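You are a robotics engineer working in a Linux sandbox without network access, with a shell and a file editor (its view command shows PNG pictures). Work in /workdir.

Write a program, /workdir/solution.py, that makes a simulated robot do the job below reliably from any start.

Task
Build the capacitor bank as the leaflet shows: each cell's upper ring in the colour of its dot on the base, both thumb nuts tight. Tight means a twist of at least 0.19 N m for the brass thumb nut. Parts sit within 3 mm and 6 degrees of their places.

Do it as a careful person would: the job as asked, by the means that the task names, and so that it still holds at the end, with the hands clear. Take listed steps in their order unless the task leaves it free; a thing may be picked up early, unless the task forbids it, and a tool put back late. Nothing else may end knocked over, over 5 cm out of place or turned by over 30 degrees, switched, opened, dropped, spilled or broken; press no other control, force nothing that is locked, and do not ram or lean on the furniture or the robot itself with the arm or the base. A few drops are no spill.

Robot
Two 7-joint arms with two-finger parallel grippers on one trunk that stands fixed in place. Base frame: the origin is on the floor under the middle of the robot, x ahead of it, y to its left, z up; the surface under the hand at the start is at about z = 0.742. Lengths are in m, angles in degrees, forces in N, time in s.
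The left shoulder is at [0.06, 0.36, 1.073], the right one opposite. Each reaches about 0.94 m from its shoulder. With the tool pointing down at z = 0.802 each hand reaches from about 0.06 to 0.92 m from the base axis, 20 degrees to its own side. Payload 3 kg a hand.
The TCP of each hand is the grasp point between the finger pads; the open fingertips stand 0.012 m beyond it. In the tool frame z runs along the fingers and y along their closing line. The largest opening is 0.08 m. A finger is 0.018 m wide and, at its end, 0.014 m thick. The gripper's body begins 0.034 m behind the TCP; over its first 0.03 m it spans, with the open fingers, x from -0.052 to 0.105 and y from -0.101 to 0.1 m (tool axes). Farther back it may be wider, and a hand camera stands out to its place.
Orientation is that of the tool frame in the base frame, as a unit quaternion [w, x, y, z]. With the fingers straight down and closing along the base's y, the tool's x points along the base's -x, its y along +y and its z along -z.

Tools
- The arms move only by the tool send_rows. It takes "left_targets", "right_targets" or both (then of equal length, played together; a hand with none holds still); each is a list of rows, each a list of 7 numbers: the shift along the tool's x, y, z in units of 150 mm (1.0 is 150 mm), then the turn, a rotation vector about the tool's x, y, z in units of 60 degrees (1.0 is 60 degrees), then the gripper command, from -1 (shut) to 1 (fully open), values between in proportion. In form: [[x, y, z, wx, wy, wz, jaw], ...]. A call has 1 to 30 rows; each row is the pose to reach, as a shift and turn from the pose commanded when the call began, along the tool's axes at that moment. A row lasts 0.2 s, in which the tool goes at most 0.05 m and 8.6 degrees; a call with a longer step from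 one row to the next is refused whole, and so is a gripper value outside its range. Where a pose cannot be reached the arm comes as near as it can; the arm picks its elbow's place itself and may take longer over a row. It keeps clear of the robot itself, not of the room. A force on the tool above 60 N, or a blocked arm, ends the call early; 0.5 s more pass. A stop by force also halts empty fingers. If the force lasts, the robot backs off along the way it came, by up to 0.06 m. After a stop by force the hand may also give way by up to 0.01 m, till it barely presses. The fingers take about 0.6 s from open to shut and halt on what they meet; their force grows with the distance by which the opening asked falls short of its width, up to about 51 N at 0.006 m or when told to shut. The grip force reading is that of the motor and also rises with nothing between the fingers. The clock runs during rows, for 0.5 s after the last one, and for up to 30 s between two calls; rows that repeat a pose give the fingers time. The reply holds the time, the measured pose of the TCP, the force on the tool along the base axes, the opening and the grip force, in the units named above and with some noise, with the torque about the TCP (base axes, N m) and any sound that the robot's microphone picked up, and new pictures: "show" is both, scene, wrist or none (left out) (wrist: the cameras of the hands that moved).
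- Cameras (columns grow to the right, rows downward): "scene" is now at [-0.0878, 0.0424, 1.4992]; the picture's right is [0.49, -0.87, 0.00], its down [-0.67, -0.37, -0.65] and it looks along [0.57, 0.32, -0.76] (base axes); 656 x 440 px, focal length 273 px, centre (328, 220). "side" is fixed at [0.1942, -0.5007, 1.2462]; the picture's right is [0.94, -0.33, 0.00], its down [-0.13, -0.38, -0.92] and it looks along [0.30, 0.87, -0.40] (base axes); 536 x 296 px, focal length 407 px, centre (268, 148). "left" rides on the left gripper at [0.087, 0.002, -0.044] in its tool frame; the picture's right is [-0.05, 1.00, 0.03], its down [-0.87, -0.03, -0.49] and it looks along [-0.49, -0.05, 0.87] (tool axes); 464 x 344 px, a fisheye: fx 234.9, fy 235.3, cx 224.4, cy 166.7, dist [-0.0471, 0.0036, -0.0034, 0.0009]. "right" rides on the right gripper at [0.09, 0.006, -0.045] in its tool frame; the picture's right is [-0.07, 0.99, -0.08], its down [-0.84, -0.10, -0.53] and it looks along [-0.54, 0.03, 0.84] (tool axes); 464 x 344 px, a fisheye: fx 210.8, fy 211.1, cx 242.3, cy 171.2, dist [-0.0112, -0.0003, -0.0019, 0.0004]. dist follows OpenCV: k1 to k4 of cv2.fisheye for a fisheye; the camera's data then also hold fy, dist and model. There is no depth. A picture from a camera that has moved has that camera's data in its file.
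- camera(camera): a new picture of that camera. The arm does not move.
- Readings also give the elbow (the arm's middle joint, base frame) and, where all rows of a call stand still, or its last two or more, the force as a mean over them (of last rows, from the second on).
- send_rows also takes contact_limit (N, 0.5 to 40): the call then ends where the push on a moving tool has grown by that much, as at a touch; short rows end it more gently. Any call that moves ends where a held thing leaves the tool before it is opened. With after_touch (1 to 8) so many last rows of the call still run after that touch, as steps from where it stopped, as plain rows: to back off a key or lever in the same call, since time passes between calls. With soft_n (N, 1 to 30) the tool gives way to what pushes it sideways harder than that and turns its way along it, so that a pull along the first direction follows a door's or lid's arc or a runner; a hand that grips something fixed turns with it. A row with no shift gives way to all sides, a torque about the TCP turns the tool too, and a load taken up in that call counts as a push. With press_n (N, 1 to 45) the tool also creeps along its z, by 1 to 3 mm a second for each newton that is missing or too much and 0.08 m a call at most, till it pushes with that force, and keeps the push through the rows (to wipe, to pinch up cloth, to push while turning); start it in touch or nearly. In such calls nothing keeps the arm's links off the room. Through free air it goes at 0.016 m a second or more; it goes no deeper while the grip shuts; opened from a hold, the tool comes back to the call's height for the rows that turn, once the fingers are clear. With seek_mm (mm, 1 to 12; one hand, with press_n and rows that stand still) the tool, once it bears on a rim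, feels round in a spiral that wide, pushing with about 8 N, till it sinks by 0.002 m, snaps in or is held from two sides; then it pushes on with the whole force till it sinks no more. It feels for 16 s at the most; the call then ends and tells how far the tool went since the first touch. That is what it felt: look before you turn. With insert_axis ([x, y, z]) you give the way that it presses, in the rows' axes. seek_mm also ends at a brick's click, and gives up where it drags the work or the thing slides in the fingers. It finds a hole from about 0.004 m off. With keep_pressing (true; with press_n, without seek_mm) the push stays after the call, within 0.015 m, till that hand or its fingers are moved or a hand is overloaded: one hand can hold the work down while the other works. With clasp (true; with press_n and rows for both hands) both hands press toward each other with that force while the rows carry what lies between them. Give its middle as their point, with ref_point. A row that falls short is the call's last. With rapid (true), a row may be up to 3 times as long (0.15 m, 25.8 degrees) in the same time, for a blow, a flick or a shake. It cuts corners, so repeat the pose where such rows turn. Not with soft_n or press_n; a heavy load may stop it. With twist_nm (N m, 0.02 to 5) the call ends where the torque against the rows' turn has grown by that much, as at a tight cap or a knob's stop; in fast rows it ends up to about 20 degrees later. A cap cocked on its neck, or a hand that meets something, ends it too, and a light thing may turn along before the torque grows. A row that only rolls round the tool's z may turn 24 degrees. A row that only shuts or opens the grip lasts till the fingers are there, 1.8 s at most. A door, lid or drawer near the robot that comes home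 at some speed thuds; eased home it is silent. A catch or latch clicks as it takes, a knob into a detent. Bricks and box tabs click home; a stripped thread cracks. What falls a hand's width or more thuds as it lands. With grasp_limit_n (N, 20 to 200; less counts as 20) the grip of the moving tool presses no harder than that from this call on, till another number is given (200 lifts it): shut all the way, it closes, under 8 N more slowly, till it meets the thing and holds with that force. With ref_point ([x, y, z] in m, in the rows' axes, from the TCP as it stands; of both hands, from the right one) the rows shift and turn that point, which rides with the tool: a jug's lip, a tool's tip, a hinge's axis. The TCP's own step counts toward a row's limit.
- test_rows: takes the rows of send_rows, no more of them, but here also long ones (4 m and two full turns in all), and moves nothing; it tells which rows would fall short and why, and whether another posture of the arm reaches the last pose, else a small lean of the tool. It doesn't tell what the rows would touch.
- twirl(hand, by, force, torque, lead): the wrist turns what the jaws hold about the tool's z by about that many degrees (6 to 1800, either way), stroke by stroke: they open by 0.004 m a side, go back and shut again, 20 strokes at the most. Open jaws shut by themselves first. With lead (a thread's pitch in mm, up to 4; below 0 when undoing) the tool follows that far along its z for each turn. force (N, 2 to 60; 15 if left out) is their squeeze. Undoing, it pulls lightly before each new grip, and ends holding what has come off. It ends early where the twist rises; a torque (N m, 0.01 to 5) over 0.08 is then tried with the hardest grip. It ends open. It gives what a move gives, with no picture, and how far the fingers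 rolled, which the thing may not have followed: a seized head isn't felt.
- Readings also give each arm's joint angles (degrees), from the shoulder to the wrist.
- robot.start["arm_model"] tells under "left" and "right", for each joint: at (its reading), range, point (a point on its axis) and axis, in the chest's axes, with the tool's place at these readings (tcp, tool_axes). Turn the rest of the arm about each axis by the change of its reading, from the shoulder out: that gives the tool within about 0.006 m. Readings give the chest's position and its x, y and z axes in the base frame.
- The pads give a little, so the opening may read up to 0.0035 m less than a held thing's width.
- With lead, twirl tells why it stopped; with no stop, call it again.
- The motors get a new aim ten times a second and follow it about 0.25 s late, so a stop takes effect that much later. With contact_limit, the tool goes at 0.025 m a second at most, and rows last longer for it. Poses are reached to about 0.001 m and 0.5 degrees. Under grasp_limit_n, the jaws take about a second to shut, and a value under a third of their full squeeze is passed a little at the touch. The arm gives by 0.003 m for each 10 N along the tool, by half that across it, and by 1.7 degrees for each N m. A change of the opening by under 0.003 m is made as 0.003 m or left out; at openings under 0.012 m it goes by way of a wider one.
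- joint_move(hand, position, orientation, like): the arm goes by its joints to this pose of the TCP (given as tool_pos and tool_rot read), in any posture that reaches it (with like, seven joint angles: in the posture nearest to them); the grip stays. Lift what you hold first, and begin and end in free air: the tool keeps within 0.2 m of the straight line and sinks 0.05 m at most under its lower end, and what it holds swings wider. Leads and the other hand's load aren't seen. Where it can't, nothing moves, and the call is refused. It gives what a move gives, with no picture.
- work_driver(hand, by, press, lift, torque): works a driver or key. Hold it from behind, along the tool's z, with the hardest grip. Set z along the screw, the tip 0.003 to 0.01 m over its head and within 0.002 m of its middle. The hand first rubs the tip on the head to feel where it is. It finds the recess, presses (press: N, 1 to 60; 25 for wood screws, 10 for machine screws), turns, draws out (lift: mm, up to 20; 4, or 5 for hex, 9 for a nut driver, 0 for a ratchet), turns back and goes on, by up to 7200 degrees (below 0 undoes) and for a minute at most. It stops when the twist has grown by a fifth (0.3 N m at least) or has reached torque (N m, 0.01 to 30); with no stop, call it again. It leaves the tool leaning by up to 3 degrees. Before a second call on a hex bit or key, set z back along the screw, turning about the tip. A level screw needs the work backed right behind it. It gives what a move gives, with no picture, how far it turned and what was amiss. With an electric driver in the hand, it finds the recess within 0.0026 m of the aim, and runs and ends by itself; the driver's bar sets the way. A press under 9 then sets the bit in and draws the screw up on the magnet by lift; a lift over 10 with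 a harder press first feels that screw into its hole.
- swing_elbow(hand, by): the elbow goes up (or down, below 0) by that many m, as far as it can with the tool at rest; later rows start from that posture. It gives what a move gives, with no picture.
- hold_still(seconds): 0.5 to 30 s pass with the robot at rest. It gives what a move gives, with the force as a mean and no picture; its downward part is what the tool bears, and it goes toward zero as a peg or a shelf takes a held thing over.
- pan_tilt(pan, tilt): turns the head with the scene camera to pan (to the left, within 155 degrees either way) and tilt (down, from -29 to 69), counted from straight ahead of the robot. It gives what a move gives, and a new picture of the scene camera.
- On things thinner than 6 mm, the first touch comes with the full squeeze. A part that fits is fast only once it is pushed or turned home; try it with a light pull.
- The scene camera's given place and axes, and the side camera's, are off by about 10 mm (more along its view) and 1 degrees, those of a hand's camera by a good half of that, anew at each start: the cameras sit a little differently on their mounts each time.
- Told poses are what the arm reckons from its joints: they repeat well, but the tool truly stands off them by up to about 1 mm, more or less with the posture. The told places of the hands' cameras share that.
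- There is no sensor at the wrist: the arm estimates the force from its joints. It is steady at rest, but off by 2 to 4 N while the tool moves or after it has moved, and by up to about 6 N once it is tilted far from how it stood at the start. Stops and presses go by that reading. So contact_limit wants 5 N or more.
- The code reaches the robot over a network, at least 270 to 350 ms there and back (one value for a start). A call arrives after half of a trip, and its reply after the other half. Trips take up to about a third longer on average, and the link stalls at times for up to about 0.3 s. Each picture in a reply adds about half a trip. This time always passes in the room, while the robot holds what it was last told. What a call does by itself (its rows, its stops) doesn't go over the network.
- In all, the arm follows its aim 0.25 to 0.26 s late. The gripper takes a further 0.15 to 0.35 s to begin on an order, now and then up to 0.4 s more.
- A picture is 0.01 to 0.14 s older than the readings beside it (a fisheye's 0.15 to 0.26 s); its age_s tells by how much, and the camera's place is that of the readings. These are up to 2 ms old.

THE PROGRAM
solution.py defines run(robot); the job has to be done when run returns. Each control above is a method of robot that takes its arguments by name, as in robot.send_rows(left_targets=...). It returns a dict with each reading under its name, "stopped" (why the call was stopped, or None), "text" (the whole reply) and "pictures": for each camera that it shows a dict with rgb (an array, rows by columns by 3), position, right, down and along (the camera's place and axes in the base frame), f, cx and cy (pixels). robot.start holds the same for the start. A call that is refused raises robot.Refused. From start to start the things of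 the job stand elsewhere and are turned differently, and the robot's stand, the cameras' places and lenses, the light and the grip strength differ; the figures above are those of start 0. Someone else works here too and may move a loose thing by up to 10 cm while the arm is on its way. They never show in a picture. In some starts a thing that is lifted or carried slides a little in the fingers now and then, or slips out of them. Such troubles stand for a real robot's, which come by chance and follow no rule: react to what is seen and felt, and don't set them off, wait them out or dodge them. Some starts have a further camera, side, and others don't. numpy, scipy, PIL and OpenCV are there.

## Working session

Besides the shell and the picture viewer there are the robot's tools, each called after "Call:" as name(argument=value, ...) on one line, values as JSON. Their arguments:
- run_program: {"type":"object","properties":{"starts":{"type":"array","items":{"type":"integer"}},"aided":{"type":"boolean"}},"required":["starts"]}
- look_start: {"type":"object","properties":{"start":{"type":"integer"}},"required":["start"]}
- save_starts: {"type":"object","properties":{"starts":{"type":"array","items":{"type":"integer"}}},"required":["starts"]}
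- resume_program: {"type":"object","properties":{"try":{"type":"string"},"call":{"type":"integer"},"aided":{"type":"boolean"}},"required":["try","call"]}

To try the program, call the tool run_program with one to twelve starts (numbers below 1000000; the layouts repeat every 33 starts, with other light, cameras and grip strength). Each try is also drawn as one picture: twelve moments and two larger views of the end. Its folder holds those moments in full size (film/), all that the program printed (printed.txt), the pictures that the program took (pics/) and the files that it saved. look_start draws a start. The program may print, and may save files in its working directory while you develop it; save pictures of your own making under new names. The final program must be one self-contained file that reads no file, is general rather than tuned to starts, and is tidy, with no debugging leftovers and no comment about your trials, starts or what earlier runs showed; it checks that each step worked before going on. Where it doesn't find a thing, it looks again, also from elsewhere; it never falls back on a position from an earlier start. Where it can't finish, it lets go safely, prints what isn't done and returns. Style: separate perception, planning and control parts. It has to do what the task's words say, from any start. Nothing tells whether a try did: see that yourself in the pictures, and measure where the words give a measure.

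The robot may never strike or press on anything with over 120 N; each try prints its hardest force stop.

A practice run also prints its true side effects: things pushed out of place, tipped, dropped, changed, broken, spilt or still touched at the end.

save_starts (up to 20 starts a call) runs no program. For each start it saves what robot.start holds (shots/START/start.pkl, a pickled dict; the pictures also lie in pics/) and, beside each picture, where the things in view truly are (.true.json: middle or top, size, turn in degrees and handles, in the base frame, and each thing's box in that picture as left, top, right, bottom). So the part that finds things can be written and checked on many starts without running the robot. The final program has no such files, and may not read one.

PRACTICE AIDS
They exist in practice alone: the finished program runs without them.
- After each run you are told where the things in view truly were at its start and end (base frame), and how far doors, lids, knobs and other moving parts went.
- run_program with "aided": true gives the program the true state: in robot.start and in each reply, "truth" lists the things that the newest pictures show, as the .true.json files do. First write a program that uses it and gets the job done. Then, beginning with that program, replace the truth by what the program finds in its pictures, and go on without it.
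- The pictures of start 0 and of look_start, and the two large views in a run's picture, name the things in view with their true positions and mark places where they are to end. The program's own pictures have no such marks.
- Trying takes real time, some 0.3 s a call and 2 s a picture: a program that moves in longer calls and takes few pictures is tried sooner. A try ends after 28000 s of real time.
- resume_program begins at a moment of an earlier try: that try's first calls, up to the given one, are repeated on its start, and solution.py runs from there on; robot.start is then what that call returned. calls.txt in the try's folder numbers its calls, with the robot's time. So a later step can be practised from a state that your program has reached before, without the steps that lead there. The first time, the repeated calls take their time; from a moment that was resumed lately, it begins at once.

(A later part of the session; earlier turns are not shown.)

```bash
cd /workdir && cat src/e_find.py
```

```text
# ======================================================================================
# Perception: finding things
# ======================================================================================

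# How a part may rest: the tilt of its z and the height of its middle (mm).
STANCES = {"link": [(0, 3)], "frame": [(0, 4.5)], "bar": [(0, 4)], "cell": [(90, 17.5), (0, 39), (180, 39)],
           "red post": [(0, 11), (108, 7.7)], "black post": [(0, 11), (108, 7.7)], "nut": [(0, 6.5), (180, 6.5), (90, 13)]}
MAIN_PAINT = {"link": "copper", "frame": "dark", "bar": "white", "cell": "blue",
              "red post": "brass", "black post": "brass", "nut": "brass"}
GROUNDS = np.array([0, 14.5, 7, 22]) * MM  # the bench, the base or the board's rails, a flat part, the tray
DRAGS = lattice(*[[0, -7 * MM, 7 * MM]] * 2, [0]).reshape(-1, 3)  # how the work may have shifted the loose base
SURE = 0.22


@dataclass
class Area:
    """A rectangle on the bench top: ranges of x and y in a level frame."""
    frame: np.ndarray
    x: tuple
    y: tuple

    def grid(self, step, heights=(0.0,)):
        return carry(self.frame, lattice(np.arange(*self.x, step), np.arange(*self.y, step), heights))

    def holds(self, points):
        x, y, _ = np.moveaxis(carry(inverse(self.frame), points), -1, 0)
        return (self.x[0] < x) & (x < self.x[1]) & (self.y[0] < y) & (y < self.y[1])


def best_views(views, point, count, screens=()):
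    """The nearest views that look down on a point."""
    good = [v for v in views if angle_between(v.place - point, Z) < 66 and v.shows(point, screens)]
    return sorted(good, key=lambda v: length(v.place - point))[:count]


def likeness(shape, frames, views, screens=(), swapped=False):
    """For each of a stack of poses, how well the colours there agree with each of the shape's paints (0 to 1)."""
    spots, paints = shape.painted_spots
    if swapped:
        paints = np.array([PAINTS.index({"red": "black", "black": "red"}.get(paint, paint)) for paint in PAINTS])[paints]
    points, normals = carry(frames, spots[:, 0]), spots[:, 1] @ frames[:, :3, :3].transpose(0, 2, 1)
    groups, agreed, total = np.equal.outer(paints, np.unique(paints)).astype(float), 0, 1e-6
    for view in views:
        looks, seen = view.paint_at(points, paints)
        weight = np.maximum((unit(view.place - points) * normals).sum(-1), 0) * (view.shows(points, screens) if screens else seen)
        agreed, total = agreed + (looks * weight) @ groups, total + weight @ groups
    return np.average(np.sqrt(agreed / total), -1, np.minimum(total, 8)) ** 2 if views else np.zeros(len(frames))


def colour_seeds(views, area, paint, solids, count):
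    """Places in space that have this paint in the views that show them, the clearest first."""
    points = area.grid(5 * MM, np.array([6, 13, 20, 28, 37, 47, 58, 70, 84, 98, 112]) * MM)
    total, weights, witnesses = 0, 2.0, 0
    for view in views:
        looks, seen = view.paint_at(points, PAINTS.index(paint))
        weight = seen / ((points - view.place) ** 2).sum(-1)
        total, weights, witnesses = total + looks * weight, weights + weight, witnesses + seen
    score = total / weights * (witnesses > 1)
    likely = score > 0.1
    score[likely] *= np.min([solid.distance(points[likely]) for solid in solids], axis=0) > 3 * MM
    return points[tuple(peaks(ndimage.gaussian_filter(score, (1.4, 1.4, 0.6)), (7, 7, 9), 0.2, count).T)]


def search_colours(shape, seed, tilt, lowest, views):
    """The pose near a seed, at this tilt and with its middle not under the lowest, whose colours agree best."""
    rng, reach = np.random.default_rng(1), length(shape.spots[:, 0], axis=1).max()
    spread = np.array([0.25 * reach, 0.25 * reach, 0.2 * reach, 25])
    trials = np.c_[seed + rng.normal(size=(250, 3)) * spread[:3], rng.uniform(0, 360, 250)]
    for _ in range(6):
        trials[:, 2] = np.maximum(trials[:, 2], lowest)
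        frames = pose(trials[:, :3], turn(Z, trials[:, 3]) @ turn(X, tilt))
        scores = likeness(shape, frames, views)
        best, spread = np.argsort(-scores)[:8], spread * 0.65
        trials = np.repeat(trials[best], 8, axis=0) + rng.normal(size=(64, 4)) * spread
    return scores[best[0]], frames[best[0]]


def guess_by_colour(kind, shape, views, area, solids):
    guesses = []
    for seed in colour_seeds(views, area, MAIN_PAINT[kind], solids, 14):
        near = best_views(views, seed, 4, solids)
        found = [search_colours(shape, seed, tilt, area.frame[2, 3] + height * shape.unit, near) for tilt, height in STANCES[kind]]
        guesses += [guess for score, guess in found if score > max(0.2, 0.6 * max(other for other, _ in found))]
    return guesses


def guess_by_outline(shape, paint, views, area, ground, yaws, count, step=2 * MM):
    """Level poses, standing so high over the bench, in which the edges and the paint of a flat top show best."""
    rim, face = shape.top
    points = area.grid(step, [ground + face[0, 2] - shape.spots[:, 0, 2].min()])[:, :, 0]
    edges, painted, weights = 0, 0, 2.0
    for view in views:
        colours, (looks, seen) = np.log(view.colours(points) + 10), view.paint_at(points, PAINTS.index(paint))
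        slope = cv2.Sobel(colours, -1, 0, 1) + 1j * cv2.Sobel(colours, -1, 1, 0)
        weight = seen / ((points - view.place) ** 2).sum(-1)
        edges = edges + weight * (slope ** 2).sum(-1) / ((abs(slope) ** 2).sum(-1) + 0.6)
        painted, weights = painted + weight * looks, weights + weight
    size = [fft.next_fast_len(n + 40) for n in edges.shape]
    edges, painted = (fft.fft2((image / weights).astype(np.complex64), size) for image in (edges, painted))

    def mean_under(spectrum, offsets, values):
        stencil = np.zeros_like(spectrum)
        np.add.at(stencil, tuple((np.rint(offsets[:, :2] / step).astype(int) % size).T), values)
        return fft.ifft2(spectrum * fft.fft2(stencil).conj()).real[:len(points), :points.shape[1]] / len(offsets)

    rotations = turn(Z, yaws)
    scores = [mean_under(edges, rim[:, 0] @ rotation.T, -(rim[:, 1] @ rotation.T @ [1, 1j, 0]) ** 2)
              * np.sqrt(abs(mean_under(painted, face @ rotation.T, 1)) + 0.03) for rotation in rotations]
    best = np.argmax(scores, 0)
    return [pose(points[i, j] - face[0, 2] * Z, area.frame[:3, :3] @ rotations[best[i, j]])
            for i, j in peaks(np.max(scores, 0), 7, 0.06, count)]


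def settled(kind, shape, frame, bench):
    """The pose set exactly into its stance, and onto the bench, where it is nearly so."""
    axis = frame[:3, 2]
    for tilt, height in STANCES[kind]:
        if abs(angle_between(axis, Z) - tilt) < (1.5 if kind in BEAMS else 5):
            frame = pose(frame[:3, 3], turn(unit(np.cross(Z, axis)), tilt - angle_between(axis, Z)) @ frame[:3, :3])
            if frame[2, 3] < bench + (height + 2.5) * shape.unit:
                frame[2, 3] = bench + height * shape.unit
    return frame


def sureness_of(shape, frame, support, views, screens):
    """From edges and colours; nil if the colours would agree better with red and black swapped."""
    screens = list(screens) + [solid.moved(frame) for solid in shape.solids]
    agreed, swapped = (likeness(shape, frame[None], views, screens, swap)[0] for swap in (False, True))
    return support ** 2 * np.sqrt(agreed) * (agreed > swapped - 1e-6)


def judge(kind, shape, guess, views, screens, bench):
    """Refines a guess in several views. Returns how sure it is that the part is there, and its pose."""
    frame, _ = fit(shape, guess, views, LEVEL * [1, 1, 8, 1, 1, 1], (6, 4, 3, 2) if kind == "cell" else (3, 2), screens)
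    frame, support = fit(shape, settled(kind, shape, frame, bench), views, LEVEL, (2, 2), screens)
    if 0.4 < support < 0.8:
        tilted, more = fit(shape, frame, views, FREE, (4, 3, 3, 2, 2), screens)
        if more > support + 0.1:
            frame, support = tilted, more - 0.05
    if kind == "cell" and not sureness_of(shape, frame, support, views, screens):
        frame = frame @ pose(rotation=turn(X, 180))
    return sureness_of(shape, frame, support, views, screens), settled(kind, shape, frame, bench)


def near_solids(solids, point, reach):
    return [solid for solid in solids if solid.distance(point) < reach]


def find_parts(kind, shape, views, area, solids, hints, thorough):
    """Candidates (sureness, pose) for parts of a kind; unless thorough, only as such parts are laid out."""
    guesses, found = list(hints), []
    if kind != "cell":
        yaws = {"frame": np.arange(-90, 90, 1.5), "bar": np.arange(-90, 90, 1.5), "link": np.arange(-90, 90, 6)}.get(kind, [0])
        for ground in GROUNDS if thorough else GROUNDS[:2 if kind == "link" else 1]:
            guesses += guess_by_outline(shape, MAIN_PAINT[kind], views, area, ground, yaws, 4 + COUNTS[kind])
    if kind == "cell" or (thorough and kind not in BEAMS):
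        guesses += guess_by_colour(kind, shape, views, area, solids)
    for guess in guesses:
        screens = near_solids(solids, guess[:3, 3], 0.1 + max(SIZES[kind]) * MM / 2)
        near = best_views(views, guess[:3, 3], 5, screens)
        if len(near) > 1 and likeness(shape, guess[None], near)[0] > 0.15:
            found.append(judge(kind, shape, guess, near, screens, area.frame[2, 3]))
    return found


def find_plate(shape, views, area, yaws):
    """The pose of a large dark plate that lies on the bench, or None."""
    guesses = guess_by_outline(shape, "dark", views, area, 0, yaws, 4, 3 * MM)
    fits = [fit(shape, guess, views, LEVEL, (6, 4, 3, 2)) for guess in guesses]
    frame, support = max(fits, key=lambda result: result[1], default=(None, 0))
    return frame if support > 0.35 else None


def print_agreement(views, frame, x_range, y_range):
    """How well the views agree on fine detail, for each point of a grid on the x-y plane of a frame."""
    total, squares, count = 0, 1e-3, 0
    for view in views:
        points, colours = level_map(view, frame, x_range, y_range, 4 * MM)
        grey = np.log(colours.mean(-1) + 10)
        seen = view.paint_at(points, 0)[1]
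        detail = np.clip(cv2.GaussianBlur(grey, (0, 0), 0.8) - cv2.GaussianBlur(grey, (0, 0), 3), -0.1, 0.1) * seen
        total, squares, count = total + detail, squares + detail ** 2, count + seen
    return (total ** 2 - squares) / (count * (count - 1) + 2)


def find_leaflet(views, mat):
    """The leaflet on its stand behind the mat, as a solid, or None: the plane in which the views agree on its print."""
    def plane(values):
        return mat @ pose(values[0] * Y, turn(Z, values[1]) @ turn(X, LEAFLET_LEAN))

    def agreement(values):
        return print_agreement(views, plane(values), (-0.26, 0.24), (0.02, 0.24)).mean()

    best = max(lattice(np.arange(0.08, 0.3, 0.012), np.arange(-20, 21, 5)).reshape(-1, 2), key=agreement)
    for share in (0.5, 0.3, 0.15):
        best = max(best + share * lattice([-0.012, 0, 0.012], [-5, 0, 5]).reshape(-1, 2), key=agreement)
    columns = print_agreement(views, plane(best), (-0.4, 0.4), (0.05, 0.26)).mean(1)
    printed, _ = ndimage.label(ndimage.binary_closing(columns > 0.3 * np.percentile(columns, 80), np.ones(9)))
    span = -0.4 + 4 * MM * np.flatnonzero(printed == np.argmax(np.bincount(printed, printed > 0)))
    half_width = np.ptp(span) / 2 + 8 * MM
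    if not 0.12 < half_width < 0.3:
        return None
    return Solid(plane(best) @ pose([span.mean(), 0.72 * half_width, -0.08]), (half_width, 0.72 * half_width, 0.08))


# ======================================================================================
# Perception: what is known of the bench
# ======================================================================================

@dataclass(eq=False)
class Part:
    kind: str
    frame: np.ndarray
    built_in: bool = False


class Scene:
    """The base, the fixtures round it, and the parts where they were last seen."""

    def __init__(self, base, scale):
        self.begin(base, scale)

    def begin(self, base, scale):
        """Knows of nothing but the base, and is wary of where the fixtures may be."""
        self.base, self.scale, self.unit = base, scale, scale * MM
        self.shapes, self.base_shape = kit_shapes(scale), base_shape(scale)
        self.mat = base @ pose(-BASE_HEIGHT * self.unit * Z)
        self.bench = self.mat[2, 3]
        self.area = Area(self.mat, (-0.55, 0.55), (-0.35, 0.3))
        self.parts, self.hints = [], []  # hints: places into which a part may have dropped
        self.fixtures = {"bench": self.block((-1, -0.35, -0.05), (1.5, 1, 0)),
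                         "wall": self.block((-1, -1, -1), (-0.3, 1, 2)),
                         "tray": self.block((-0.4, -0.2, 0), (-0.17, 0.2, 0.09)),
                         "instruments": self.block((0.38, -0.05, 0), (1.5, 1, 0.15)),
                         "leaflet": Solid(self.mat @ pose(0.06 * Y, turn(X, LEAFLET_LEAN)) @ pose(-0.2 * Z), (0.35, 0.38, 0.2))}

    def block(self, low, high):
        return Solid(self.mat @ pose(np.add(low, high) / 2), np.subtract(high, low) / 2)

    def around(self, point, reach):
        x, y, _ = carry(inverse(self.mat), point)
        return Area(self.mat, (x - reach, x + reach), (y - reach, y + reach))

    def solids_of(self, part):
        return [solid.moved(part.frame) for solid in self.shapes[part.kind].solids]

    def solids(self, without=None):
        return (list(self.fixtures.values()) + [solid.moved(self.base) for solid in self.base_shape.solids]
                + [solid for part in self.parts if part is not without for solid in self.solids_of(part)])

    def loose(self, kind):
        return [part for part in self.parts if part.kind == kind and not part.built_in]

    def is_on_bank(self, part):
        return (abs(carry(inverse(self.base), part.frame[:3, 3])[:2]) < self.base_shape.solids[0].half[:2]).all()

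    def missing(self):
        return [kind for kind, count in COUNTS.items() if sum(part.kind == kind for part in self.parts) < count]

    def find_fixtures(self, views):
        """Replaces the first wary guesses of the fixtures by what the views show. Tells whether all were found."""
        mat = find_plate(mat_shape(), views, self.area, np.arange(-30, 30, 0.5))
        if mat is None:
            return False
        self.mat = pose([*mat[:2, 3], self.bench], turn(Z, heading(mat[:3, 0])))
        self.area = Area(self.mat, (-0.45, 0.52), (-0.23, 0.42))
        self.fixtures.update({name: self.block(*corners) for name, corners in FURNITURE.items()})
        leaflet = find_leaflet(views, self.mat)
        self.fixtures["leaflet"] = leaflet or self.fixtures["leaflet"]
        return self.find_tray(views, self.area) and leaflet is not None

    def find_tray(self, views, area):
        shape = tray_shape(self.scale)
        tray = find_plate(shape, views, area, np.arange(0, 180, 2))
        if tray is not None:
            self.fixtures["tray"] = shape.solids[0].moved(tray)
        return tray is not None

    def add_board(self):
        """The links' board lies under their row."""
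        links = np.array([part.frame[:3, 3] for part in self.parts if part.kind == "link"])
        links = links[links[:, 2] > self.bench + 8 * MM]
        if len(links) > 1:
            along = np.linalg.svd(links - links.mean(0))[2][0]
            middle = links.mean(0) - (3 * self.unit + 0.01) * Z
            self.fixtures["board"] = Solid(pose(middle, turn(Z, heading(along))), (0.135, 0.02, 0.01))
            self.fixtures["board's foot"] = Solid(pose(middle - 7 * MM * Z, turn(Z, heading(along))), (0.14, 0.05, 0.01))

    def find_missing(self, views, area, thorough=False):
        """Adds the parts that are not known yet and show in the area."""
        for group in (["frame", "bar"], ["cell"], ["link"], ["nut", "red post", "black post"]):
            found = []
            for kind in [kind for kind in group if kind in self.missing()]:
                hints = [hint.frame for hint in self.hints if hint.kind == kind]
                found += [(sureness, Part(kind, frame))
                          for sureness, frame in find_parts(kind, self.shapes[kind], views, area, self.solids(), hints, thorough)]
            for sureness, part in sorted(found, key=lambda candidate: -candidate[0]):
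                if sureness > SURE and part.kind in self.missing() and self.has_room(part):
                    self.parts.append(part)

    def has_room(self, part):
        """Whether a part could be there, on the bench and without sharing its place with another."""
        for other in self.parts:
            rise = other.frame[2, 3] - part.frame[2, 3]
            if other is not part and abs(rise) < 0.025 and (other.kind == part.kind or other.kind not in BEAMS):
                inside = carry(part.frame, 0.6 * self.shapes[part.kind].spots[:, 0]) + rise * Z
                if np.mean(np.min([solid.distance(inside) for solid in self.solids_of(other)], 0) < 0) > 0.25:
                    return False
        return self.fixtures["bench"].distance(np.r_[part.frame[:2, 3], self.bench - 0.01]) < 0

    def screens(self, frame, without=None, reach=0.3):
        return near_solids(self.solids(without), frame[:3, 3], reach)

    def see_part(self, part, guess, views, spread, reaches):
        """How sure it is that the part is near a guess, and its pose there."""
        shape, screens = self.shapes[part.kind], self.screens(guess, part)
        frame, support = fit(shape, guess, views, spread, reaches, screens)
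        trace("see", part.kind, shape, guess, frame, views, screens, support, sureness_of(shape, frame, support, views, screens))
        return sureness_of(shape, frame, support, views, screens), frame

    def see_resting(self, part, views):
        """The pose of a part near where it was last seen, or None if the last view doesn't show it there.

        Only views from two sides tell its height.
        """
        turns = part.kind in PLATES or abs(part.frame[2, 2]) < 0.9
        spread = np.array([5 * MM, 5 * MM, 0.1 * MM, 0.05, 0.05, 5 if turns else 0.01])
        sureness, frame = max((self.see_part(part, part.frame, views[-1:], spread, reaches) for reaches in (FINE, COARSE)), key=first)
        if len(views) > 1 and is_near(frame, part.frame, 6 * MM):
            _, frame = max((self.see_part(part, shifted(part.frame, rise * MM * Z), views, spread + MM * np.eye(6)[2], FINE)
                            for rise in (0, -2.5, 2.5)), key=first)
        return frame if sureness > 0.6 * SURE else None

    def see_placed(self, part, place, views):
        """The pose of a part near its place, or None. It is taken to sit flat, unless the views speak against that."""
        flat_sureness, flat = self.see_part(part, place, views, SEATED, FINE)
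        free_sureness, free = max((self.see_part(part, guess, views, FREE, FINE) for guess in (part.frame, shifted(place, 4 * MM * Z))), key=first)
        if max(flat_sureness, free_sureness) < 0.8 * SURE:
            return None
        return flat if flat_sureness > 0.72 * free_sureness else free

    def see_nut(self, nut, seat, view):
        """The pose of a nut on the rod over its seat, or None."""
        sureness, frame = max((self.see_part(nut, shifted(seat, rise * MM * Z), [view], UPRIGHT, (3, 2, 2)) for rise in (0, 2, 4, 6)), key=first)
        return frame if sureness > SURE else None

    def bank(self):
        """The base with all that is built on it, as one shape."""
        shape = Shape().join(self.base_shape, np.eye(4))
        for part in self.parts:
            if part.built_in:
                shape.join(self.shapes[part.kind], inverse(self.base) @ part.frame)
        return shape

    def see_bank(self, views):
        """Brings the bank to where the views show it, and the views into line with it. Returns those that show it."""
        bank, seen = self.bank(), []
        screens = [solid for part in self.parts if not part.built_in for solid in self.solids_of(part)]
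        for view in views:
            guesses = [shifted(self.base, drag) for drag in DRAGS]
            frame, support = best_fit(bank, guesses, [view], DRIFT, (7, 5, 3, 2, 2), screens, pose(view.tool[:3, 3]), enough=0.55)
            trace("base", "base", bank, self.base, frame, [view], screens, support, 0)
            if support > 0.5:
                seen.append((view, frame))
        if seen:
            self.move_base(np.mean([frame for _, frame in seen], axis=0))
        for view, frame in seen:
            view.drift = self.base @ inverse(frame) @ view.drift
        return [view for view, _ in seen]

    def find_bank(self, views):
        """Finds the bank, also if it has been moved a long way. Returns the views that show it."""
        for view in views:
            found = find_base(view, self.base[:3, 3], 0.28)
            if found and abs(found[1] / self.scale - 1) < 0.03 and not is_near(found[0], self.base, 3 * MM):
                self.move_base(found[0])
        return self.see_bank(views)

    def move_base(self, frame):
        """The base can only slide on the bench; it takes along what is built on it."""
        frame = pose([*frame[:2, 3], self.base[2, 3]], turn(Z, heading(frame[:3, 0])))
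        for part in self.parts:
            if part.built_in:
                part.frame = frame @ inverse(self.base) @ part.frame
        self.base = frame

    def see_held(self, part, held, slack, view):
        """The pose of a part in the tool's frame, or None. It is taken to lie as it did, unless the view speaks against that.

        Between the pads it can only slide and swivel, and twist by the slack of a grip that is askew.
        """
        shape, tool, screens = self.shapes[part.kind], view.tool, self.screens(view.tool, part, 0.12)
        frame, support = fit(shape, tool @ held, [view], GRIPPED, (3, 2, 2), screens, tool)
        trace("kept", part.kind, shape, tool @ held, frame, [view], screens, support, 0)
        if support < 0.78 and part.kind not in POSTS:  # too little of a post shows to tell where it has slid
            spread = np.array([3 * MM, (0.3 + 0.1 * slack) * MM, 3 * MM, 0.3 + slack, 6, 0.3 + slack])
            slides = lattice([-6 * MM, 0, 6 * MM], [0], [-4 * MM, 0, 4 * MM, 8 * MM], [0], [-16, -8, 0, 8, 16], [0]).reshape(-1, 6)
            guesses = np.array([nudged(tool @ held, slide, tool) for slide in slides])
            guesses = [tool @ held, *guesses[np.argsort(-likeness(shape, guesses, [view]))[:12 * (support < 0.55)]]]
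            slid, more = best_fit(shape, guesses, [view], spread, (20, 14, *COARSE) if slack > 3 else COARSE, screens, tool, enough=0.7)
            if more > support + 0.1:
                frame, support = slid, more
        trace("held", part.kind, shape, tool @ held, frame, [view], screens, support, 0)
        return inverse(tool) @ frame if support > 0.45 else None

    def review(self, views, area, carried):
        """Forgets the loose parts that these views should show and don't, and finds what is missing in the area."""
        self.find_bank(views)
        if area.holds(self.fixtures["tray"].frame[:3, 3]):
            self.find_tray(views, self.around(self.fixtures["tray"].frame[:3, 3], 0.24))
        for part in [part for part in self.parts if not part.built_in and part not in carried and area.holds(part.frame[:3, 3])]:
            screens = self.screens(part.frame, part)
            near = best_views(views, part.frame[:3, 3], 4, screens)
            if len(near) > 1:
                sureness, part.frame = judge(part.kind, self.shapes[part.kind], part.frame, near, screens, self.bench)
                if sureness < SURE:
                    self.parts.remove(part)
        for thorough in (False, True):
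            self.find_missing(views, area, thorough)


def trace(*args):
    pass
```

```bash
cd /workdir && cat src/f_aleaflet.py src/f_kin.py
```

```text
# ======================================================================================
# Planning: the leaflet
# ======================================================================================

@dataclass(eq=False)
class Slot:
    """A part's place in the bank (mm, in the base's frame)."""
    name: str
    kind: str
    x: float
    z: float
    ledges: tuple  # how far over its place the part meets things that it may catch on, from the top down
    guides: dict = field(default_factory=dict)  # the slots whose parts it has to fit, and how closely it follows each
    tilt: float = 0
    part: Part = None

    def pose(self, scene):
        return scene.base @ pose(np.array([self.x, 0, self.z]) * scene.unit, turn(X, self.tilt))

    def aim(self, scene):
        """Its pose, moved to suit where its guides really are."""
        shift, skew = np.zeros(3), 0.0
        for guide, share in self.guides.items():
            local, lever = inverse(scene.base) @ guide.part.frame, (self.x - guide.x) * scene.unit
            shift += share * np.array([local[0, 3] - guide.x * scene.unit, local[1, 3], 0])
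            if guide.kind in PLATES:
                shift += share * lever * local[1, 0] / local[0, 0] * Y
            elif lever:
                skew -= share * np.degrees(local[1, 3] / lever)
        return shifted(self.pose(scene), scene.base[:3, :3] @ shift) @ pose(rotation=turn(Z, skew))

    def miss(self, scene, frame):
        """How far a pose is from the slot: across, in height at its worse end, and in degrees."""
        local = inverse(self.pose(scene)) @ frame
        skew = 90 - abs(90 - angle_between(local[:3, 0], X)) if self.kind in PLATES else 0
        height = frame[2, 3] - self.pose(scene)[2, 3] + length(frame[2, :2] * SIZES[self.kind][:2]) * scene.unit / 2
        return length(local[:2, 3]), height, max(skew, angle_between(local[:3, 2], Z))

    def fits(self, scene, part, leeway=1):
        return part.kind == self.kind and (np.abs(self.miss(scene, part.frame)) / leeway < [2.7 * MM, 2.4 * MM, 5]).all()


def leaflet_steps():
    """The leaflet's steps in their order; within a step the order is free."""
    low_links = [Slot(f"lower link {k + 1}", "link", x, 3, (POCKET_HEIGHT,)) for k, x in enumerate(POCKETS)]
    frame = Slot("cell frame", "frame", 0, SPACER_HEIGHT + 4.5, (ROD_HEIGHT - SPACER_HEIGHT,))
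    cells = [Slot(f"cell {k + 1}", "cell", x, 40, (17, 5), {frame: 0.6}, 180 * (k % 2)) for k, x in enumerate(SEATS)]
    top_links = [Slot(f"upper link {k + 1}", "link", PITCH * (2 * k - 1), 77, (5,), dict.fromkeys(cells[2 * k + 1:2 * k + 3], 0.4))
                 for k in range(2)]
    posts = [Slot(kind, kind, cell.x, 85, (5,), {cell: 0.6}) for kind, cell in (("red post", cells[0]), ("black post", cells[5]))]
    bar = Slot("clamp bar", "bar", 0, 84, (ROD_HEIGHT - 80,), dict.fromkeys(posts, 0.15))
    nuts = [Slot(f"{end} thumb nut", "nut", x, 94.5, (ROD_HEIGHT - 88,)) for end, x in zip(("left", "right"), RODS)]
    return [low_links, [frame], cells, top_links, posts, [bar], nuts]


# ======================================================================================
# Planning: reach and clearance
# ======================================================================================

class Kinematics:
    """One arm's joints. All methods take stacks of joint vectors or poses."""

    def __init__(self, model, chest):
        self.rest = np.radians(model["at"])
        self.low, self.high = np.radians(np.array(model["range"]) + [2, -2]).T
        self.low[3] = np.radians(28)  # the stretched elbow
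        self.points, self.axes = np.array(model["point"]) + chest, unit(np.array(model["axis"]))
        self.tool = pose(np.array(model["tcp"]) + chest, Rotation.from_matrix(np.array(model["tool_axes"]).T).as_matrix())
        self.shoulder, self.sense = self.points[0], np.sign(self.axes[0, 2])
        self.wrist = carry(inverse(self.tool), self.points[5])
        self.span = length(self.forward(self.low[None])[1][0, 5] - self.shoulder)

    def forward(self, joints):
        """The tool's poses, and a point and the direction of each joint's axis."""
        frames, points, axes = np.tile(np.eye(4), (len(joints), 1, 1)), [], []
        for point, axis, change in zip(self.points, self.axes, (joints - self.rest).T[:, :, None, None]):
            points.append(frames[:, :3, :3] @ point + frames[:, :3, 3])
            axes.append(frames[:, :3, :3] @ axis)
            cross = np.cross(np.eye(3), axis)
            frames[:, :3, :3] = frames[:, :3, :3] @ (np.eye(3) + np.sin(change) * cross + (1 - np.cos(change)) * (cross @ cross))
            frames[:, :3, 3] = points[-1] - frames[:, :3, :3] @ point
        return frames @ self.tool, np.stack(points, 1), np.stack(axes, 1)

    def plain_posture(self, tools):
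        """Elbow up, the arm pointing at the tool and the wrist turned to suit it."""
        bearing = np.arctan2(*(tools[:, :2, 3] - self.shoulder[:2]).T[::-1])
        upright = tools[:, :3, :3] @ TOOL_DOWN
        yaw = np.arctan2(upright[:, 1, 0] - upright[:, 0, 1], upright[:, 0, 0] + upright[:, 1, 1])
        middle = (self.low[6] + self.high[6]) / 2
        joints = np.tile(np.radians([0, 30, 0, 110, 0, 40, 0]), (len(tools), 1))
        joints[:, 0] = self.sense * bearing
        joints[:, 6] = (self.sense * (bearing - yaw) - middle + np.pi) % (2 * np.pi) - np.pi + middle
        return joints

    def shortfall(self, tools):
        """By how much the stretched arm is too short for each tool pose, however the wrist is turned."""
        shoulder = carry(inverse(tools), [self.shoulder])[:, 0]
        return np.hypot(length(shoulder[:, :2], axis=1) - length(self.wrist[:2]), shoulder[:, 2] - self.wrist[2]) - self.span

    def solve(self, tools, seed=None, rounds=60):
        """Joint vectors for the tool poses, and which of them reach their pose."""
        joints = self.plain_posture(tools) if seed is None else np.broadcast_to(seed, (len(tools), 7))
        joints, within = np.clip(joints, self.low, self.high), self.shortfall(tools) < 0
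        busy = np.flatnonzero(within)
        for _ in range(rounds):
            if not len(busy):
                break
            now, points, axes = self.forward(joints[busy])
            swing = Rotation.from_matrix(tools[busy, :3, :3] @ now[:, :3, :3].transpose(0, 2, 1)).as_rotvec()
            error = np.c_[tools[busy, :3, 3] - now[:, :3, 3], 0.3 * swing]
            slopes = np.concatenate([np.cross(axes, now[:, None, :3, 3] - points), 0.3 * axes], axis=2)
            room = np.minimum(joints[busy] - self.low, self.high - joints[busy])
            eased = slopes * np.clip(room / 0.35, 0.05, 1)[..., None]
            step = (eased @ np.linalg.solve(slopes.transpose(0, 2, 1) @ eased + 1e-5 * np.eye(6), error[..., None]))[..., 0]
            step /= np.maximum(1, np.abs(step).max(1, keepdims=True) / 0.25)
            joints[busy] = np.clip(joints[busy] + step, self.low, self.high)
            busy = busy[length(error, axis=1) > 0.2 * MM]
        return joints, within & ~np.isin(np.arange(len(tools)), busy)

    def spare(self, joints):
        """Degrees left to the nearest joint limit."""
        return np.degrees(np.minimum(joints - self.low, self.high - joints).min(-1))

    def link_balls(self, joints):
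        """The arm from elbow to wrist as balls: their centres for each joint vector, and radii."""
        tools, points, axes = self.forward(joints)
        elbow, wrist, head, along = points[:, 3], points[:, 5], points[:, 6], tools[:, :3, 2]
        head = head + along * np.sum((wrist - head) * along, axis=1, keepdims=True)
        forearm = wrist + axes[:, 4] * np.sum((elbow - wrist) * axes[:, 4], axis=1, keepdims=True)
        bulge = 0.075 * self.sense * axes[:, 5]
        balls = [(head - 0.035 * along, 0.05), (head, 0.05), (wrist, 0.058), (wrist + bulge / 2, 0.058),
                 (elbow + 0.05 * axes[:, 3], 0.07), (elbow - 0.05 * axes[:, 3], 0.07), (points[:, 2], 0.07)]
        balls += [(wrist + share * (forearm - wrist), 0.062) for share in (0.55, 0.7, 0.85)]
        balls += [(wrist + share * (forearm - wrist) + (1 - share) * bulge, 0.055) for share in (0, 0.14, 0.28, 0.42)]
        return np.stack([centre for centre, _ in balls], 1), np.array([radius for _, radius in balls])


AMPLE = 0.04


def ball_clearance(solids, centres, radii):
    """For each set of balls, its least distance to the solids, capped at AMPLE."""
    least = np.full(len(centres), AMPLE)
    for solid in solids:
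        least = np.minimum(least, (solid.distance(centres) - radii).min(1))
    return least


def clearance(solids, frames, balls):
    """The least distance to the solids of a body made of balls, at each of a stack of poses."""
    least = np.full(len(frames), AMPLE)
    _, groups = np.unique(np.floor(balls[:, :3] / 0.04), axis=0, return_inverse=True)
    clusters = [balls[groups.ravel() == k] for k in range(groups.max() + 1)]
    middles = np.array([cluster[:, :3].mean(0) for cluster in clusters])
    radii = np.array([(length(c[:, :3] - m, axis=1) + c[:, 3]).max() for c, m in zip(clusters, middles)])
    middles = carry(frames, middles)
    for solid in solids:
        bounds = solid.distance(middles) - radii
        for k in np.flatnonzero((bounds < least[:, None]).any(0)):
            near = np.flatnonzero((bounds[:, k] < least) & (least > -5 * MM))
            if len(near):
                exact = solid.distance(carry(frames[near], clusters[k][:, :3])) - clusters[k][:, 3]
                least[near] = np.minimum(least[near], exact.min(1))
    return least
```

```bash
cd /workdir && cat src/g_plan.py
```

```text
# ======================================================================================
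# Planning: grips, transfers, outlooks and routes
# ======================================================================================

GAPS = np.array([14, 10, 7, 4]) * MM  # how much wider than a part the fingers may open


@dataclass
class Grip:
    """A way to hold a part: the tool's pose in the part's frame. Only a final grip can build the part in."""
    tool: np.ndarray
    width: float
    cost: float
    final: bool = True


def grips_for(kind, shape, eye):
    mm, (long, wide, thick) = shape.unit, np.array(SIZES[kind]) * shape.unit

    def from_above(lowest, pitch, x=0.0, yaw=0):
        height = lowest + FINGERTIP * np.cos(np.radians(pitch)) + 9 * MM * abs(np.sin(np.radians(pitch)))
        return pose([x, 0, height], tool_rotation(yaw, pitch))

    if kind == "cell":
        grips = [Grip(pose(along * mm * Z, tool_rotation(0, pitch)) @ pose(-short * MM * Z), wide, 0.004 * abs(along) + 0.2 * short)
                 for pitch in range(-175, 180, 10) for along in (-26, -16, 0, 16, 26) for short in (2, 7)]
        grips += [Grip(pose(rotation=turn(Y, pitch)) @ pose(20 * mm * Z, TOOL_DOWN), wide, 0.3) for pitch in (0, 180)]
        grips += [Grip(pose(rotation=turn(X, side)) @ pose((9 * mm + FINGERTIP) * Z, TOOL_DOWN), CELL_BODY * mm + MM, 3, False) for side in (90, -90)]
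    elif kind == "nut":
        grips = [Grip(from_above(-1.5 * mm, pitch), wide, abs(pitch) / 90, pitch == 0) for pitch in range(-50, 51, 10)]
    elif kind not in PLATES:
        grips = [Grip(from_above(-4 * mm, pitch), 9.8 * mm, abs(pitch) / 90) for pitch in range(-64, 65, 8)]
    elif kind == "link":
        grips = [Grip(from_above(0.3 * MM - thick / 2, pitch), wide, abs(pitch) / 15) for pitch in range(-30, 31, 10)]
        grips += [Grip(from_above(0.3 * MM - thick / 2, pitch, yaw=90), long, 1.5, False) for pitch in range(-30, 46, 15)]
    else:
        grips = [Grip(from_above(1.5 * MM - thick / 2, pitch, x * MM), wide, abs(pitch) / 15 + abs(x) / 40)
                 for pitch in range(-30, 31, 10) for x in range(-42, 43, 7)]
    if kind == "frame":  # with a finger in each of the middle holes
        grips += [Grip(from_above(1.5 * MM - thick / 2, pitch, yaw=90), 10 * mm, 1 + abs(pitch) / 15) for pitch in (-10, 0, 10)]
    clear = clearance(shape.solids, np.array([grip.tool for grip in grips]), PALM) > 5 * MM
    if kind == "bar":  # one of its holes has to show, or a slide along it would go unseen
        hole = np.array([[SEATS[5] + x, 0, 4] for x in (-7, 10)]) * mm
        clear &= [eye.shows(carry(inverse(grip.tool), hole), wide).all() for grip in grips]
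    return list(itertools.compress(grips, clear))


@dataclass
class Stations:
    """For each grip, the best way for one arm to hold a part that is at some pose."""
    grips: list
    costs: np.ndarray
    tools: np.ndarray


@dataclass
class Transfer:
    """One arm takes a part and sets it down: into its slot or, with no slot, on the bench to be taken anew."""
    cost: float
    arm: "Arm"
    part: Part
    grip: Grip
    take: np.ndarray
    leave: np.ndarray
    slot: Slot = None
    tries: int = 0  # troubles since the part was taken
    spin: np.ndarray = None  # which way round the part goes into its slot

    def __lt__(self, other):
        return self.cost < other.cost

    def holds_as_planned(self):
        return is_near(inverse(self.arm.held), self.grip.tool, 4 * MM)


def finger_gaps(solids, tools, width):
    """How much wider than a part the fingers can open at each tool pose, with some room left round them."""
    gaps = np.zeros(len(tools))
    for gap in GAPS:
        if not gaps.all():
            gaps[gaps == 0] = gap * (clearance(solids, shifted(tools[gaps == 0], 3 * MM * Z), finger_balls(width + gap, gap / 4)) > 0)
    return gaps


def way_out(tool):
    """The steepest direction in which open fingers slide off a part."""
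    return unit(Z - tool[2, 1] * tool[:3, 1])


def squeeze_cost(room, least, plenty):
    return np.where(room < least, np.inf, (1 - ramp(room, least, plenty)) ** 2)


def slots_for(part, parts, slots):
    """The slots that a part may have: a cell leaves those alone that standing cells fit as they stand."""
    slots = [slot for slot in slots if slot.kind == part.kind]

    def spare(tilt):
        standing = [other for other in parts if other is not part and abs(angle_between(other.frame[:3, 2], Z) - tilt) < 30]
        return sum(slot.tilt == tilt for slot in slots) > len(standing)

    return [slot for slot in slots if part.kind != "cell" or spare(slot.tilt)] or slots


class Planner:
    """Chooses how the arms reach things, by trying out many poses of the tool."""

    def __init__(self, scene, arms):
        self.scene, self.arms = scene, arms
        self.failures = []  # tool poses that did not work
        self.random = np.random.default_rng(0)

    def obstacles(self, without=None):
        columns = [Solid(pose(arm.kinematics.shoulder - 0.2 * Z), (0.1, 0.1, 0.3), True) for arm in self.arms]
        return self.scene.solids(without) + columns

    @lru_cache(maxsize=None)
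    def grips(self, arm, kind):
        return grips_for(kind, self.scene.shapes[kind], arm.eye)

    def posture_costs(self, arm, tools, solids, least_room):
        """How awkward each tool pose is for the arm (infinite: out of reach), and the joints for it."""
        joints, reached = arm.kinematics.solve(tools)
        costs = (2 * squeeze_cost(arm.kinematics.spare(joints), -1, 18) + 0.3 * joints[:, 2] ** 2
                 + 3 * squeeze_cost(ball_clearance(solids, *arm.kinematics.link_balls(joints)), least_room, AMPLE))
        return np.where(reached, costs, np.inf), joints

    def pose_costs(self, arm, tools, width, gap, solids):
        """How awkward it is to come down to each tool pose, for a part of this width and the gap wished for."""
        tests = [lambda t: np.where(angle_between(t[:, :3, 2], -Z) < 66, (angle_between(t[:, :3, 2], -Z) / 50) ** 2, np.inf),
                 lambda t: np.where(arm.kinematics.shortfall(t) < 0, 0, np.inf),
                 lambda t: np.where(clearance(solids, shifted(t, 1.5 * MM * Z), finger_balls(width + GAPS[-1])) > 0.2 * MM, 0, np.inf),
                 lambda t: 3 * squeeze_cost(clearance(solids, t, PALM), 1.5 * MM, 14 * MM),
                 lambda t: 4 * squeeze_cost(finger_gaps(solids, t, width), MM, gap),
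                 lambda t: self.posture_costs(arm, t, solids, 3 * MM)[0],
                 lambda t: 0.3 * self.posture_costs(arm, shifted(t, 0.1 * Z), solids, 3 * MM)[0]]
        costs = np.zeros(len(tools))
        for test in tests:
            if np.isfinite(costs).any():
                costs[np.isfinite(costs)] += test(tools[np.isfinite(costs)])
        for failed in self.failures:
            costs += 4 * (1 - ramp(length(carry(tools, PALM[::200, :3]) - carry(failed, PALM[::200, :3]), axis=-1).max(1), 0.01, 0.08))
        return costs

    def allows(self, plan, tool):
        """Whether the arm of a transfer can let go at another pose than planned."""
        return np.isfinite(self.pose_costs(plan.arm, tool[None], plan.grip.width, GAPS[2], self.obstacles(plan.part))[0])

    def stations(self, arm, grips, part, frame, taking):
        """Tries every grip in every way in which it fits the part at this pose, and a little askew for taking it."""
        solids, spins = self.obstacles(part), pose(rotation=turn(Z, np.arange(0, 360, 180 if part.kind in PLATES else 10)))
        tools = frame @ spins @ np.array([grip.tool for grip in grips])[:, None]
        axis, skews = Z, np.zeros(1)
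        if taking and part.kind == "cell" and abs(frame[2, 2]) < 0.5:
            skews = np.array([0, -14, 14, -27, 27])
        elif taking and part.kind in PLATES:
            axis, skews = frame[:3, 0], np.array([0, -4, 4, -9, 9])
        tools = np.concatenate([pose(tools[..., :3, 3], turn(axis, skew) @ tools[..., :3, :3]) for skew in skews], axis=1)
        costs = np.repeat(8 * (skews != 0) + 3 * abs(skews) / max(skews.max(), 1), len(spins)) + np.zeros((len(grips), 1))
        widths = np.array([grip.width for grip in grips])
        for width in np.unique(widths):
            chosen, gap = widths == width, GAPS[0 if taking else 2]
            costs[chosen] += self.pose_costs(arm, tools[chosen].reshape(-1, 4, 4), width, gap, solids).reshape(-1, costs.shape[1])
        if not taking:  # the dots show best from in front of the base
            costs += 0.2 * (1 + tools[..., :3, 0] @ self.scene.base[:3, 1])
        best = np.arange(len(grips)), costs.argmin(1)
        return Stations(grips, costs[best], tools[best])

    def both_arms(self, part, frame, taking):
        return {arm: self.stations(arm, self.grips(arm, part.kind), part, frame, taking) for arm in self.arms}

    @staticmethod
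    def cheapest(part, takes, leaves, slot):
        """The best transfer, given the arms' stations at its two ends."""
        options = []
        for arm, take in takes.items():
            costs = take.costs + leaves[arm].costs + [grip.cost if grip.final or not slot else np.inf for grip in take.grips]
            k = int(np.argmin(costs))
            options.append(Transfer(costs[k] + 0.4 * arm.parked, arm, part, take.grips[k], take.tools[k], leaves[arm].tools[k], slot))
        return min(options)

    def into_slots(self, part, takes, goals):
        return min(self.cheapest(part, takes, leaves, slot) for slot, leaves in goals.items())

    def transfer(self, wishes):
        """The best way of one of the parts into one of its slots, by way of a free spot on the bench if need be."""
        leaves, options = {}, []
        for part, slots in wishes.items():
            leaves.update({slot: self.both_arms(part, slot.pose(self.scene), False) for slot in slots if slot not in leaves})
            takes, goals = self.both_arms(part, part.frame, True), {slot: leaves[slot] for slot in slots}
            options.append((min(stations.costs.min() for stations in takes.values()), part, takes, goals))
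        best = min(self.into_slots(*option[1:]) for option in options)
        for least, part, takes, goals in sorted(options, key=first):
            for tried, spot in enumerate(self.free_spots(part) if best.cost > least + 7 else []):
                onward = self.into_slots(part, self.both_arms(part, spot, True), goals).cost + 2
                if onward + least < best.cost:
                    relay = self.cheapest(part, takes, self.both_arms(part, spot, False), None)
                    best = min(best, replace(relay, cost=relay.cost + onward))
                if best.cost < least + 7 + 0.5 * tried:
                    break
        return best

    def choose(self, slots):
        """The next transfer toward these slots.

        What lies loose on the bank goes first; then come lying cells, while there is room to tip them in.
        """
        scene, parts = self.scene, [part for kind in dict.fromkeys(slot.kind for slot in slots) for part in self.scene.loose(kind)]

        def rank(part):
            return not scene.is_on_bank(part), abs(part.frame[2, 2]) > 0.5

        for _, group in itertools.groupby(sorted(parts, key=rank), rank):
            plan = self.transfer({part: slots_for(part, parts, slots) for part in group})
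            if np.isfinite(plan.cost):
                return plan
        raise Trouble(f"no {slots[0].kind} can be brought into its place")

    def onward(self, plan, slots):
        """A new way for a part as it now lies in the fingers: into one of the slots, or else to a free spot."""
        arm, part, grips = plan.arm, plan.part, [replace(plan.grip, tool=inverse(plan.arm.held))]

        def way_to(frame, slot):
            takes = {arm: Stations(grips, np.zeros(1), plan.take[None])}
            return self.cheapest(part, takes, {arm: self.stations(arm, grips, part, frame, False)}, slot)

        planned = [] if plan.slot else [plan.leave @ inverse(plan.grip.tool)]
        for ways, most in (([way_to(slot.pose(self.scene), slot) for slot in slots if slot.kind == part.kind], np.inf), ([way_to(spot, None) for spot in planned], 4),
                           ((way_to(spot, None) for spot in self.free_spots(part)), np.inf)):
            best = min(ways, default=None)
            if best and best.cost < most:
                return replace(best, tries=plan.tries)
        raise Trouble(f"there is no place to set the {part.kind} down")

    def free_spots(self, part):
        """Poses in which a part could rest for a while: on the mat, the roomiest and handiest first, or in the tray."""
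        scene, (tilt, height) = self.scene, STANCES[part.kind][0]
        points = Area(scene.mat, (-0.3, 0.36), (-0.15, 0.15)).grid(0.01, [height * scene.unit]).reshape(-1, 3)
        yaws = {"cell": [90, 270, 60, 300, 120, 240, 0, 180], "link": [0, 45, 90, 135]}.get(part.kind, [0])
        frames = pose(points[:, None], scene.mat[:3, :3] @ turn(Z, yaws) @ turn(X, tilt)).reshape(-1, 4, 4)
        others = [solid for solid in scene.solids(part) if solid is not scene.fixtures["bench"]]
        spans = np.array([length(frames[:, :2, 3] - arm.kinematics.shoulder[:2], axis=1) for arm in self.arms])
        costs = (3 * squeeze_cost(clearance(others, frames, scene.shapes[part.kind].balls[::4]), 8 * MM, AMPLE)
                 + 10 * ((spans - 0.55) ** 2).sum(0) + 0.05 * np.tile(np.arange(len(yaws)), len(points)))
        for _ in range(12):
            if np.isfinite(costs.min()):
                spot = frames[np.argmin(costs)]
                yield spot
                costs += 3 * (length(frames[:, :3, 3] - spot[:3, 3], axis=1) < 0.07) * (abs(frames - spot)[:, :3, :3].max((1, 2)) < 0.1)
        tray = scene.fixtures["tray"]
        for x, y, _ in tray.holes if part.kind == "cell" else []:
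            point = np.r_[carry(tray.frame, [x, y, 0])[:2], scene.bench + CELL_IN_TRAY * scene.unit]
            if all(length((other.frame[:3, 3] - point)[:2]) > 0.058 for other in scene.parts if other is not part):
                yield from pose(point, turn(X, [0, 180]))

    def outlooks(self, arm, points, heights):
        """Free poses from which the camera sees all the points: their costs, the tool's poses and the joints."""
        count, middle, solids, draw = 4000, points.mean(0), self.obstacles(), self.random.uniform
        tools = pose(middle + draw([-0.22, -0.22, heights[0]], [0.22, 0.22, heights[1]], (count, 3)),
                     tool_rotation(heading(middle - arm.kinematics.shoulder) + draw(-110, 110, count), draw(-35, 35, count), draw(-25, 25, count)))
        tools = tools[arm.eye.shows(carry(inverse(tools), points), MAX_OPENING).all(1)]
        tools = tools[angle_between((tools @ arm.eye.mount)[:, None, :3, 3] - points, Z).max(1) < 57][:900]
        tools = tools[clearance(solids, tools, np.vstack([PALM, finger_balls(MAX_OPENING)])) > 0.025]
        if not len(tools):
            return np.zeros(0), tools, np.zeros((0, 7))
        costs, joints = self.posture_costs(arm, tools, solids, 0.025)
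        return costs[costs < 1.5], tools[costs < 1.5], joints[costs < 1.5]

    def views_of(self, arm, point, reach, height, count):
        """Up to so many stops (tool pose, joints) from which the camera sees a point from different sides."""
        costs, tools, joints = self.outlooks(arm, point + reach * np.array([X, Y, -X, -Y]), (height - 0.02, height + 0.02))
        sides, stops, now = (tools @ arm.eye.mount)[:, :3, 3] - point, [], arm.joints
        costs = costs + (angle_between(sides, Z) / 35) ** 2
        for _ in range(min(count, len(tools))):
            k = np.argmin(costs + 0.4 * abs(joints - now).max(1))
            stops.append((tools[k], joints[k]))
            costs, now = costs + 4 * ramp(angle_between(sides, sides[k]), 42, 0), joints[k]
        return stops

    def calibration_stops(self, arm, count):
        sized = resized(self.scene.base, self.scene.scale)
        dots = np.vstack([carry(sized, DOTS[::5] * MM) + 0.018 * side for side in (X, Y, -X, -Y)] + [carry(sized, DOTS * MM)])
        _, tools, joints = self.outlooks(arm, dots, (0.14, 0.28))
        chosen = most_telling(arm.eye, tools, sized, count) if len(tools) else []
        return [(tools[k], joints[k]) for k in sorted(chosen, key=lambda k: joints[k, 6])]

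    def standoff(self, arm, tool, body, without):
        """A stop over a tool pose, where the hand and its load are above the work and well clear of everything."""
        lowest = (carry(tool, body[:, :3])[:, 2] - body[:, 3]).min()
        level = self.scene.base[2, 3] + ROD_HEIGHT * self.scene.unit + 0.03
        offsets = lattice(*[[0, -0.03, 0.03, -0.06, 0.06]] * 2, [0, 0.04, 0.08]).reshape(-1, 3)
        tools, solids = shifted(tool, offsets + max(level - lowest, 0) * Z), self.obstacles(without)
        costs, joints = self.posture_costs(arm, tools, solids, 0)
        costs += 15 * length(offsets, axis=1) + 20 * (1 - ramp(clearance(solids, tools, body), 0, 0.025))
        if not np.isfinite(costs.min()):
            raise Trouble("there is no room for the arm")
        return tools[np.argmin(costs)], joints[np.argmin(costs)]

    def route(self, arm, stop, body, without):
        """Stops (tool pose, joints) between which the joints can swing straight, ending at the given one."""
        kinematics, solids = arm.kinematics, self.obstacles(without)

        def room(start, end):
            path = np.linspace(start, end, 3 + int(np.degrees(abs(end - start).max()) / 4))
            return np.minimum(clearance(solids, kinematics.forward(path)[0], body), ball_clearance(solids, *kinematics.link_balls(path)))

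        direct = room(arm.joints, stop[1])
        needed = min(0.018, direct[0] - 2 * MM, direct[-1] - 2 * MM)
        if direct.min() >= needed:
            return [stop]
        seeds = arm.joints + self.random.uniform(0.2, 0.8, (80, 1)) * (stop[1] - arm.joints)
        offsets = self.random.uniform([-1, -1, 0], [1, 1, 1], (80, 3)) * np.linspace(0.04, 0.25, 80)[:, None]
        tools = shifted(kinematics.forward(seeds)[0], offsets)
        joints, reached = kinematics.solve(tools, seeds)
        for via in zip(tools[reached], joints[reached]):
            if room(arm.joints, via[1]).min() >= needed and room(via[1], stop[1]).min() >= needed:
                return [via, stop]
        raise Trouble("there is no clear way for the arm")

    def parking(self, arm):
        """A stop high in front of the arm's own shoulder, out of the other arm's way."""
        ahead = heading(self.scene.mat[:3, 1]) - 5 if arm.side == "left" else -25
        tool = pose(arm.kinematics.shoulder + turn(Z, ahead) @ [0.32, 0, 0.3], tool_rotation(ahead + 80 * (arm.side == "left")))
        return tool, arm.kinematics.solve(tool[None])[0][0]
```

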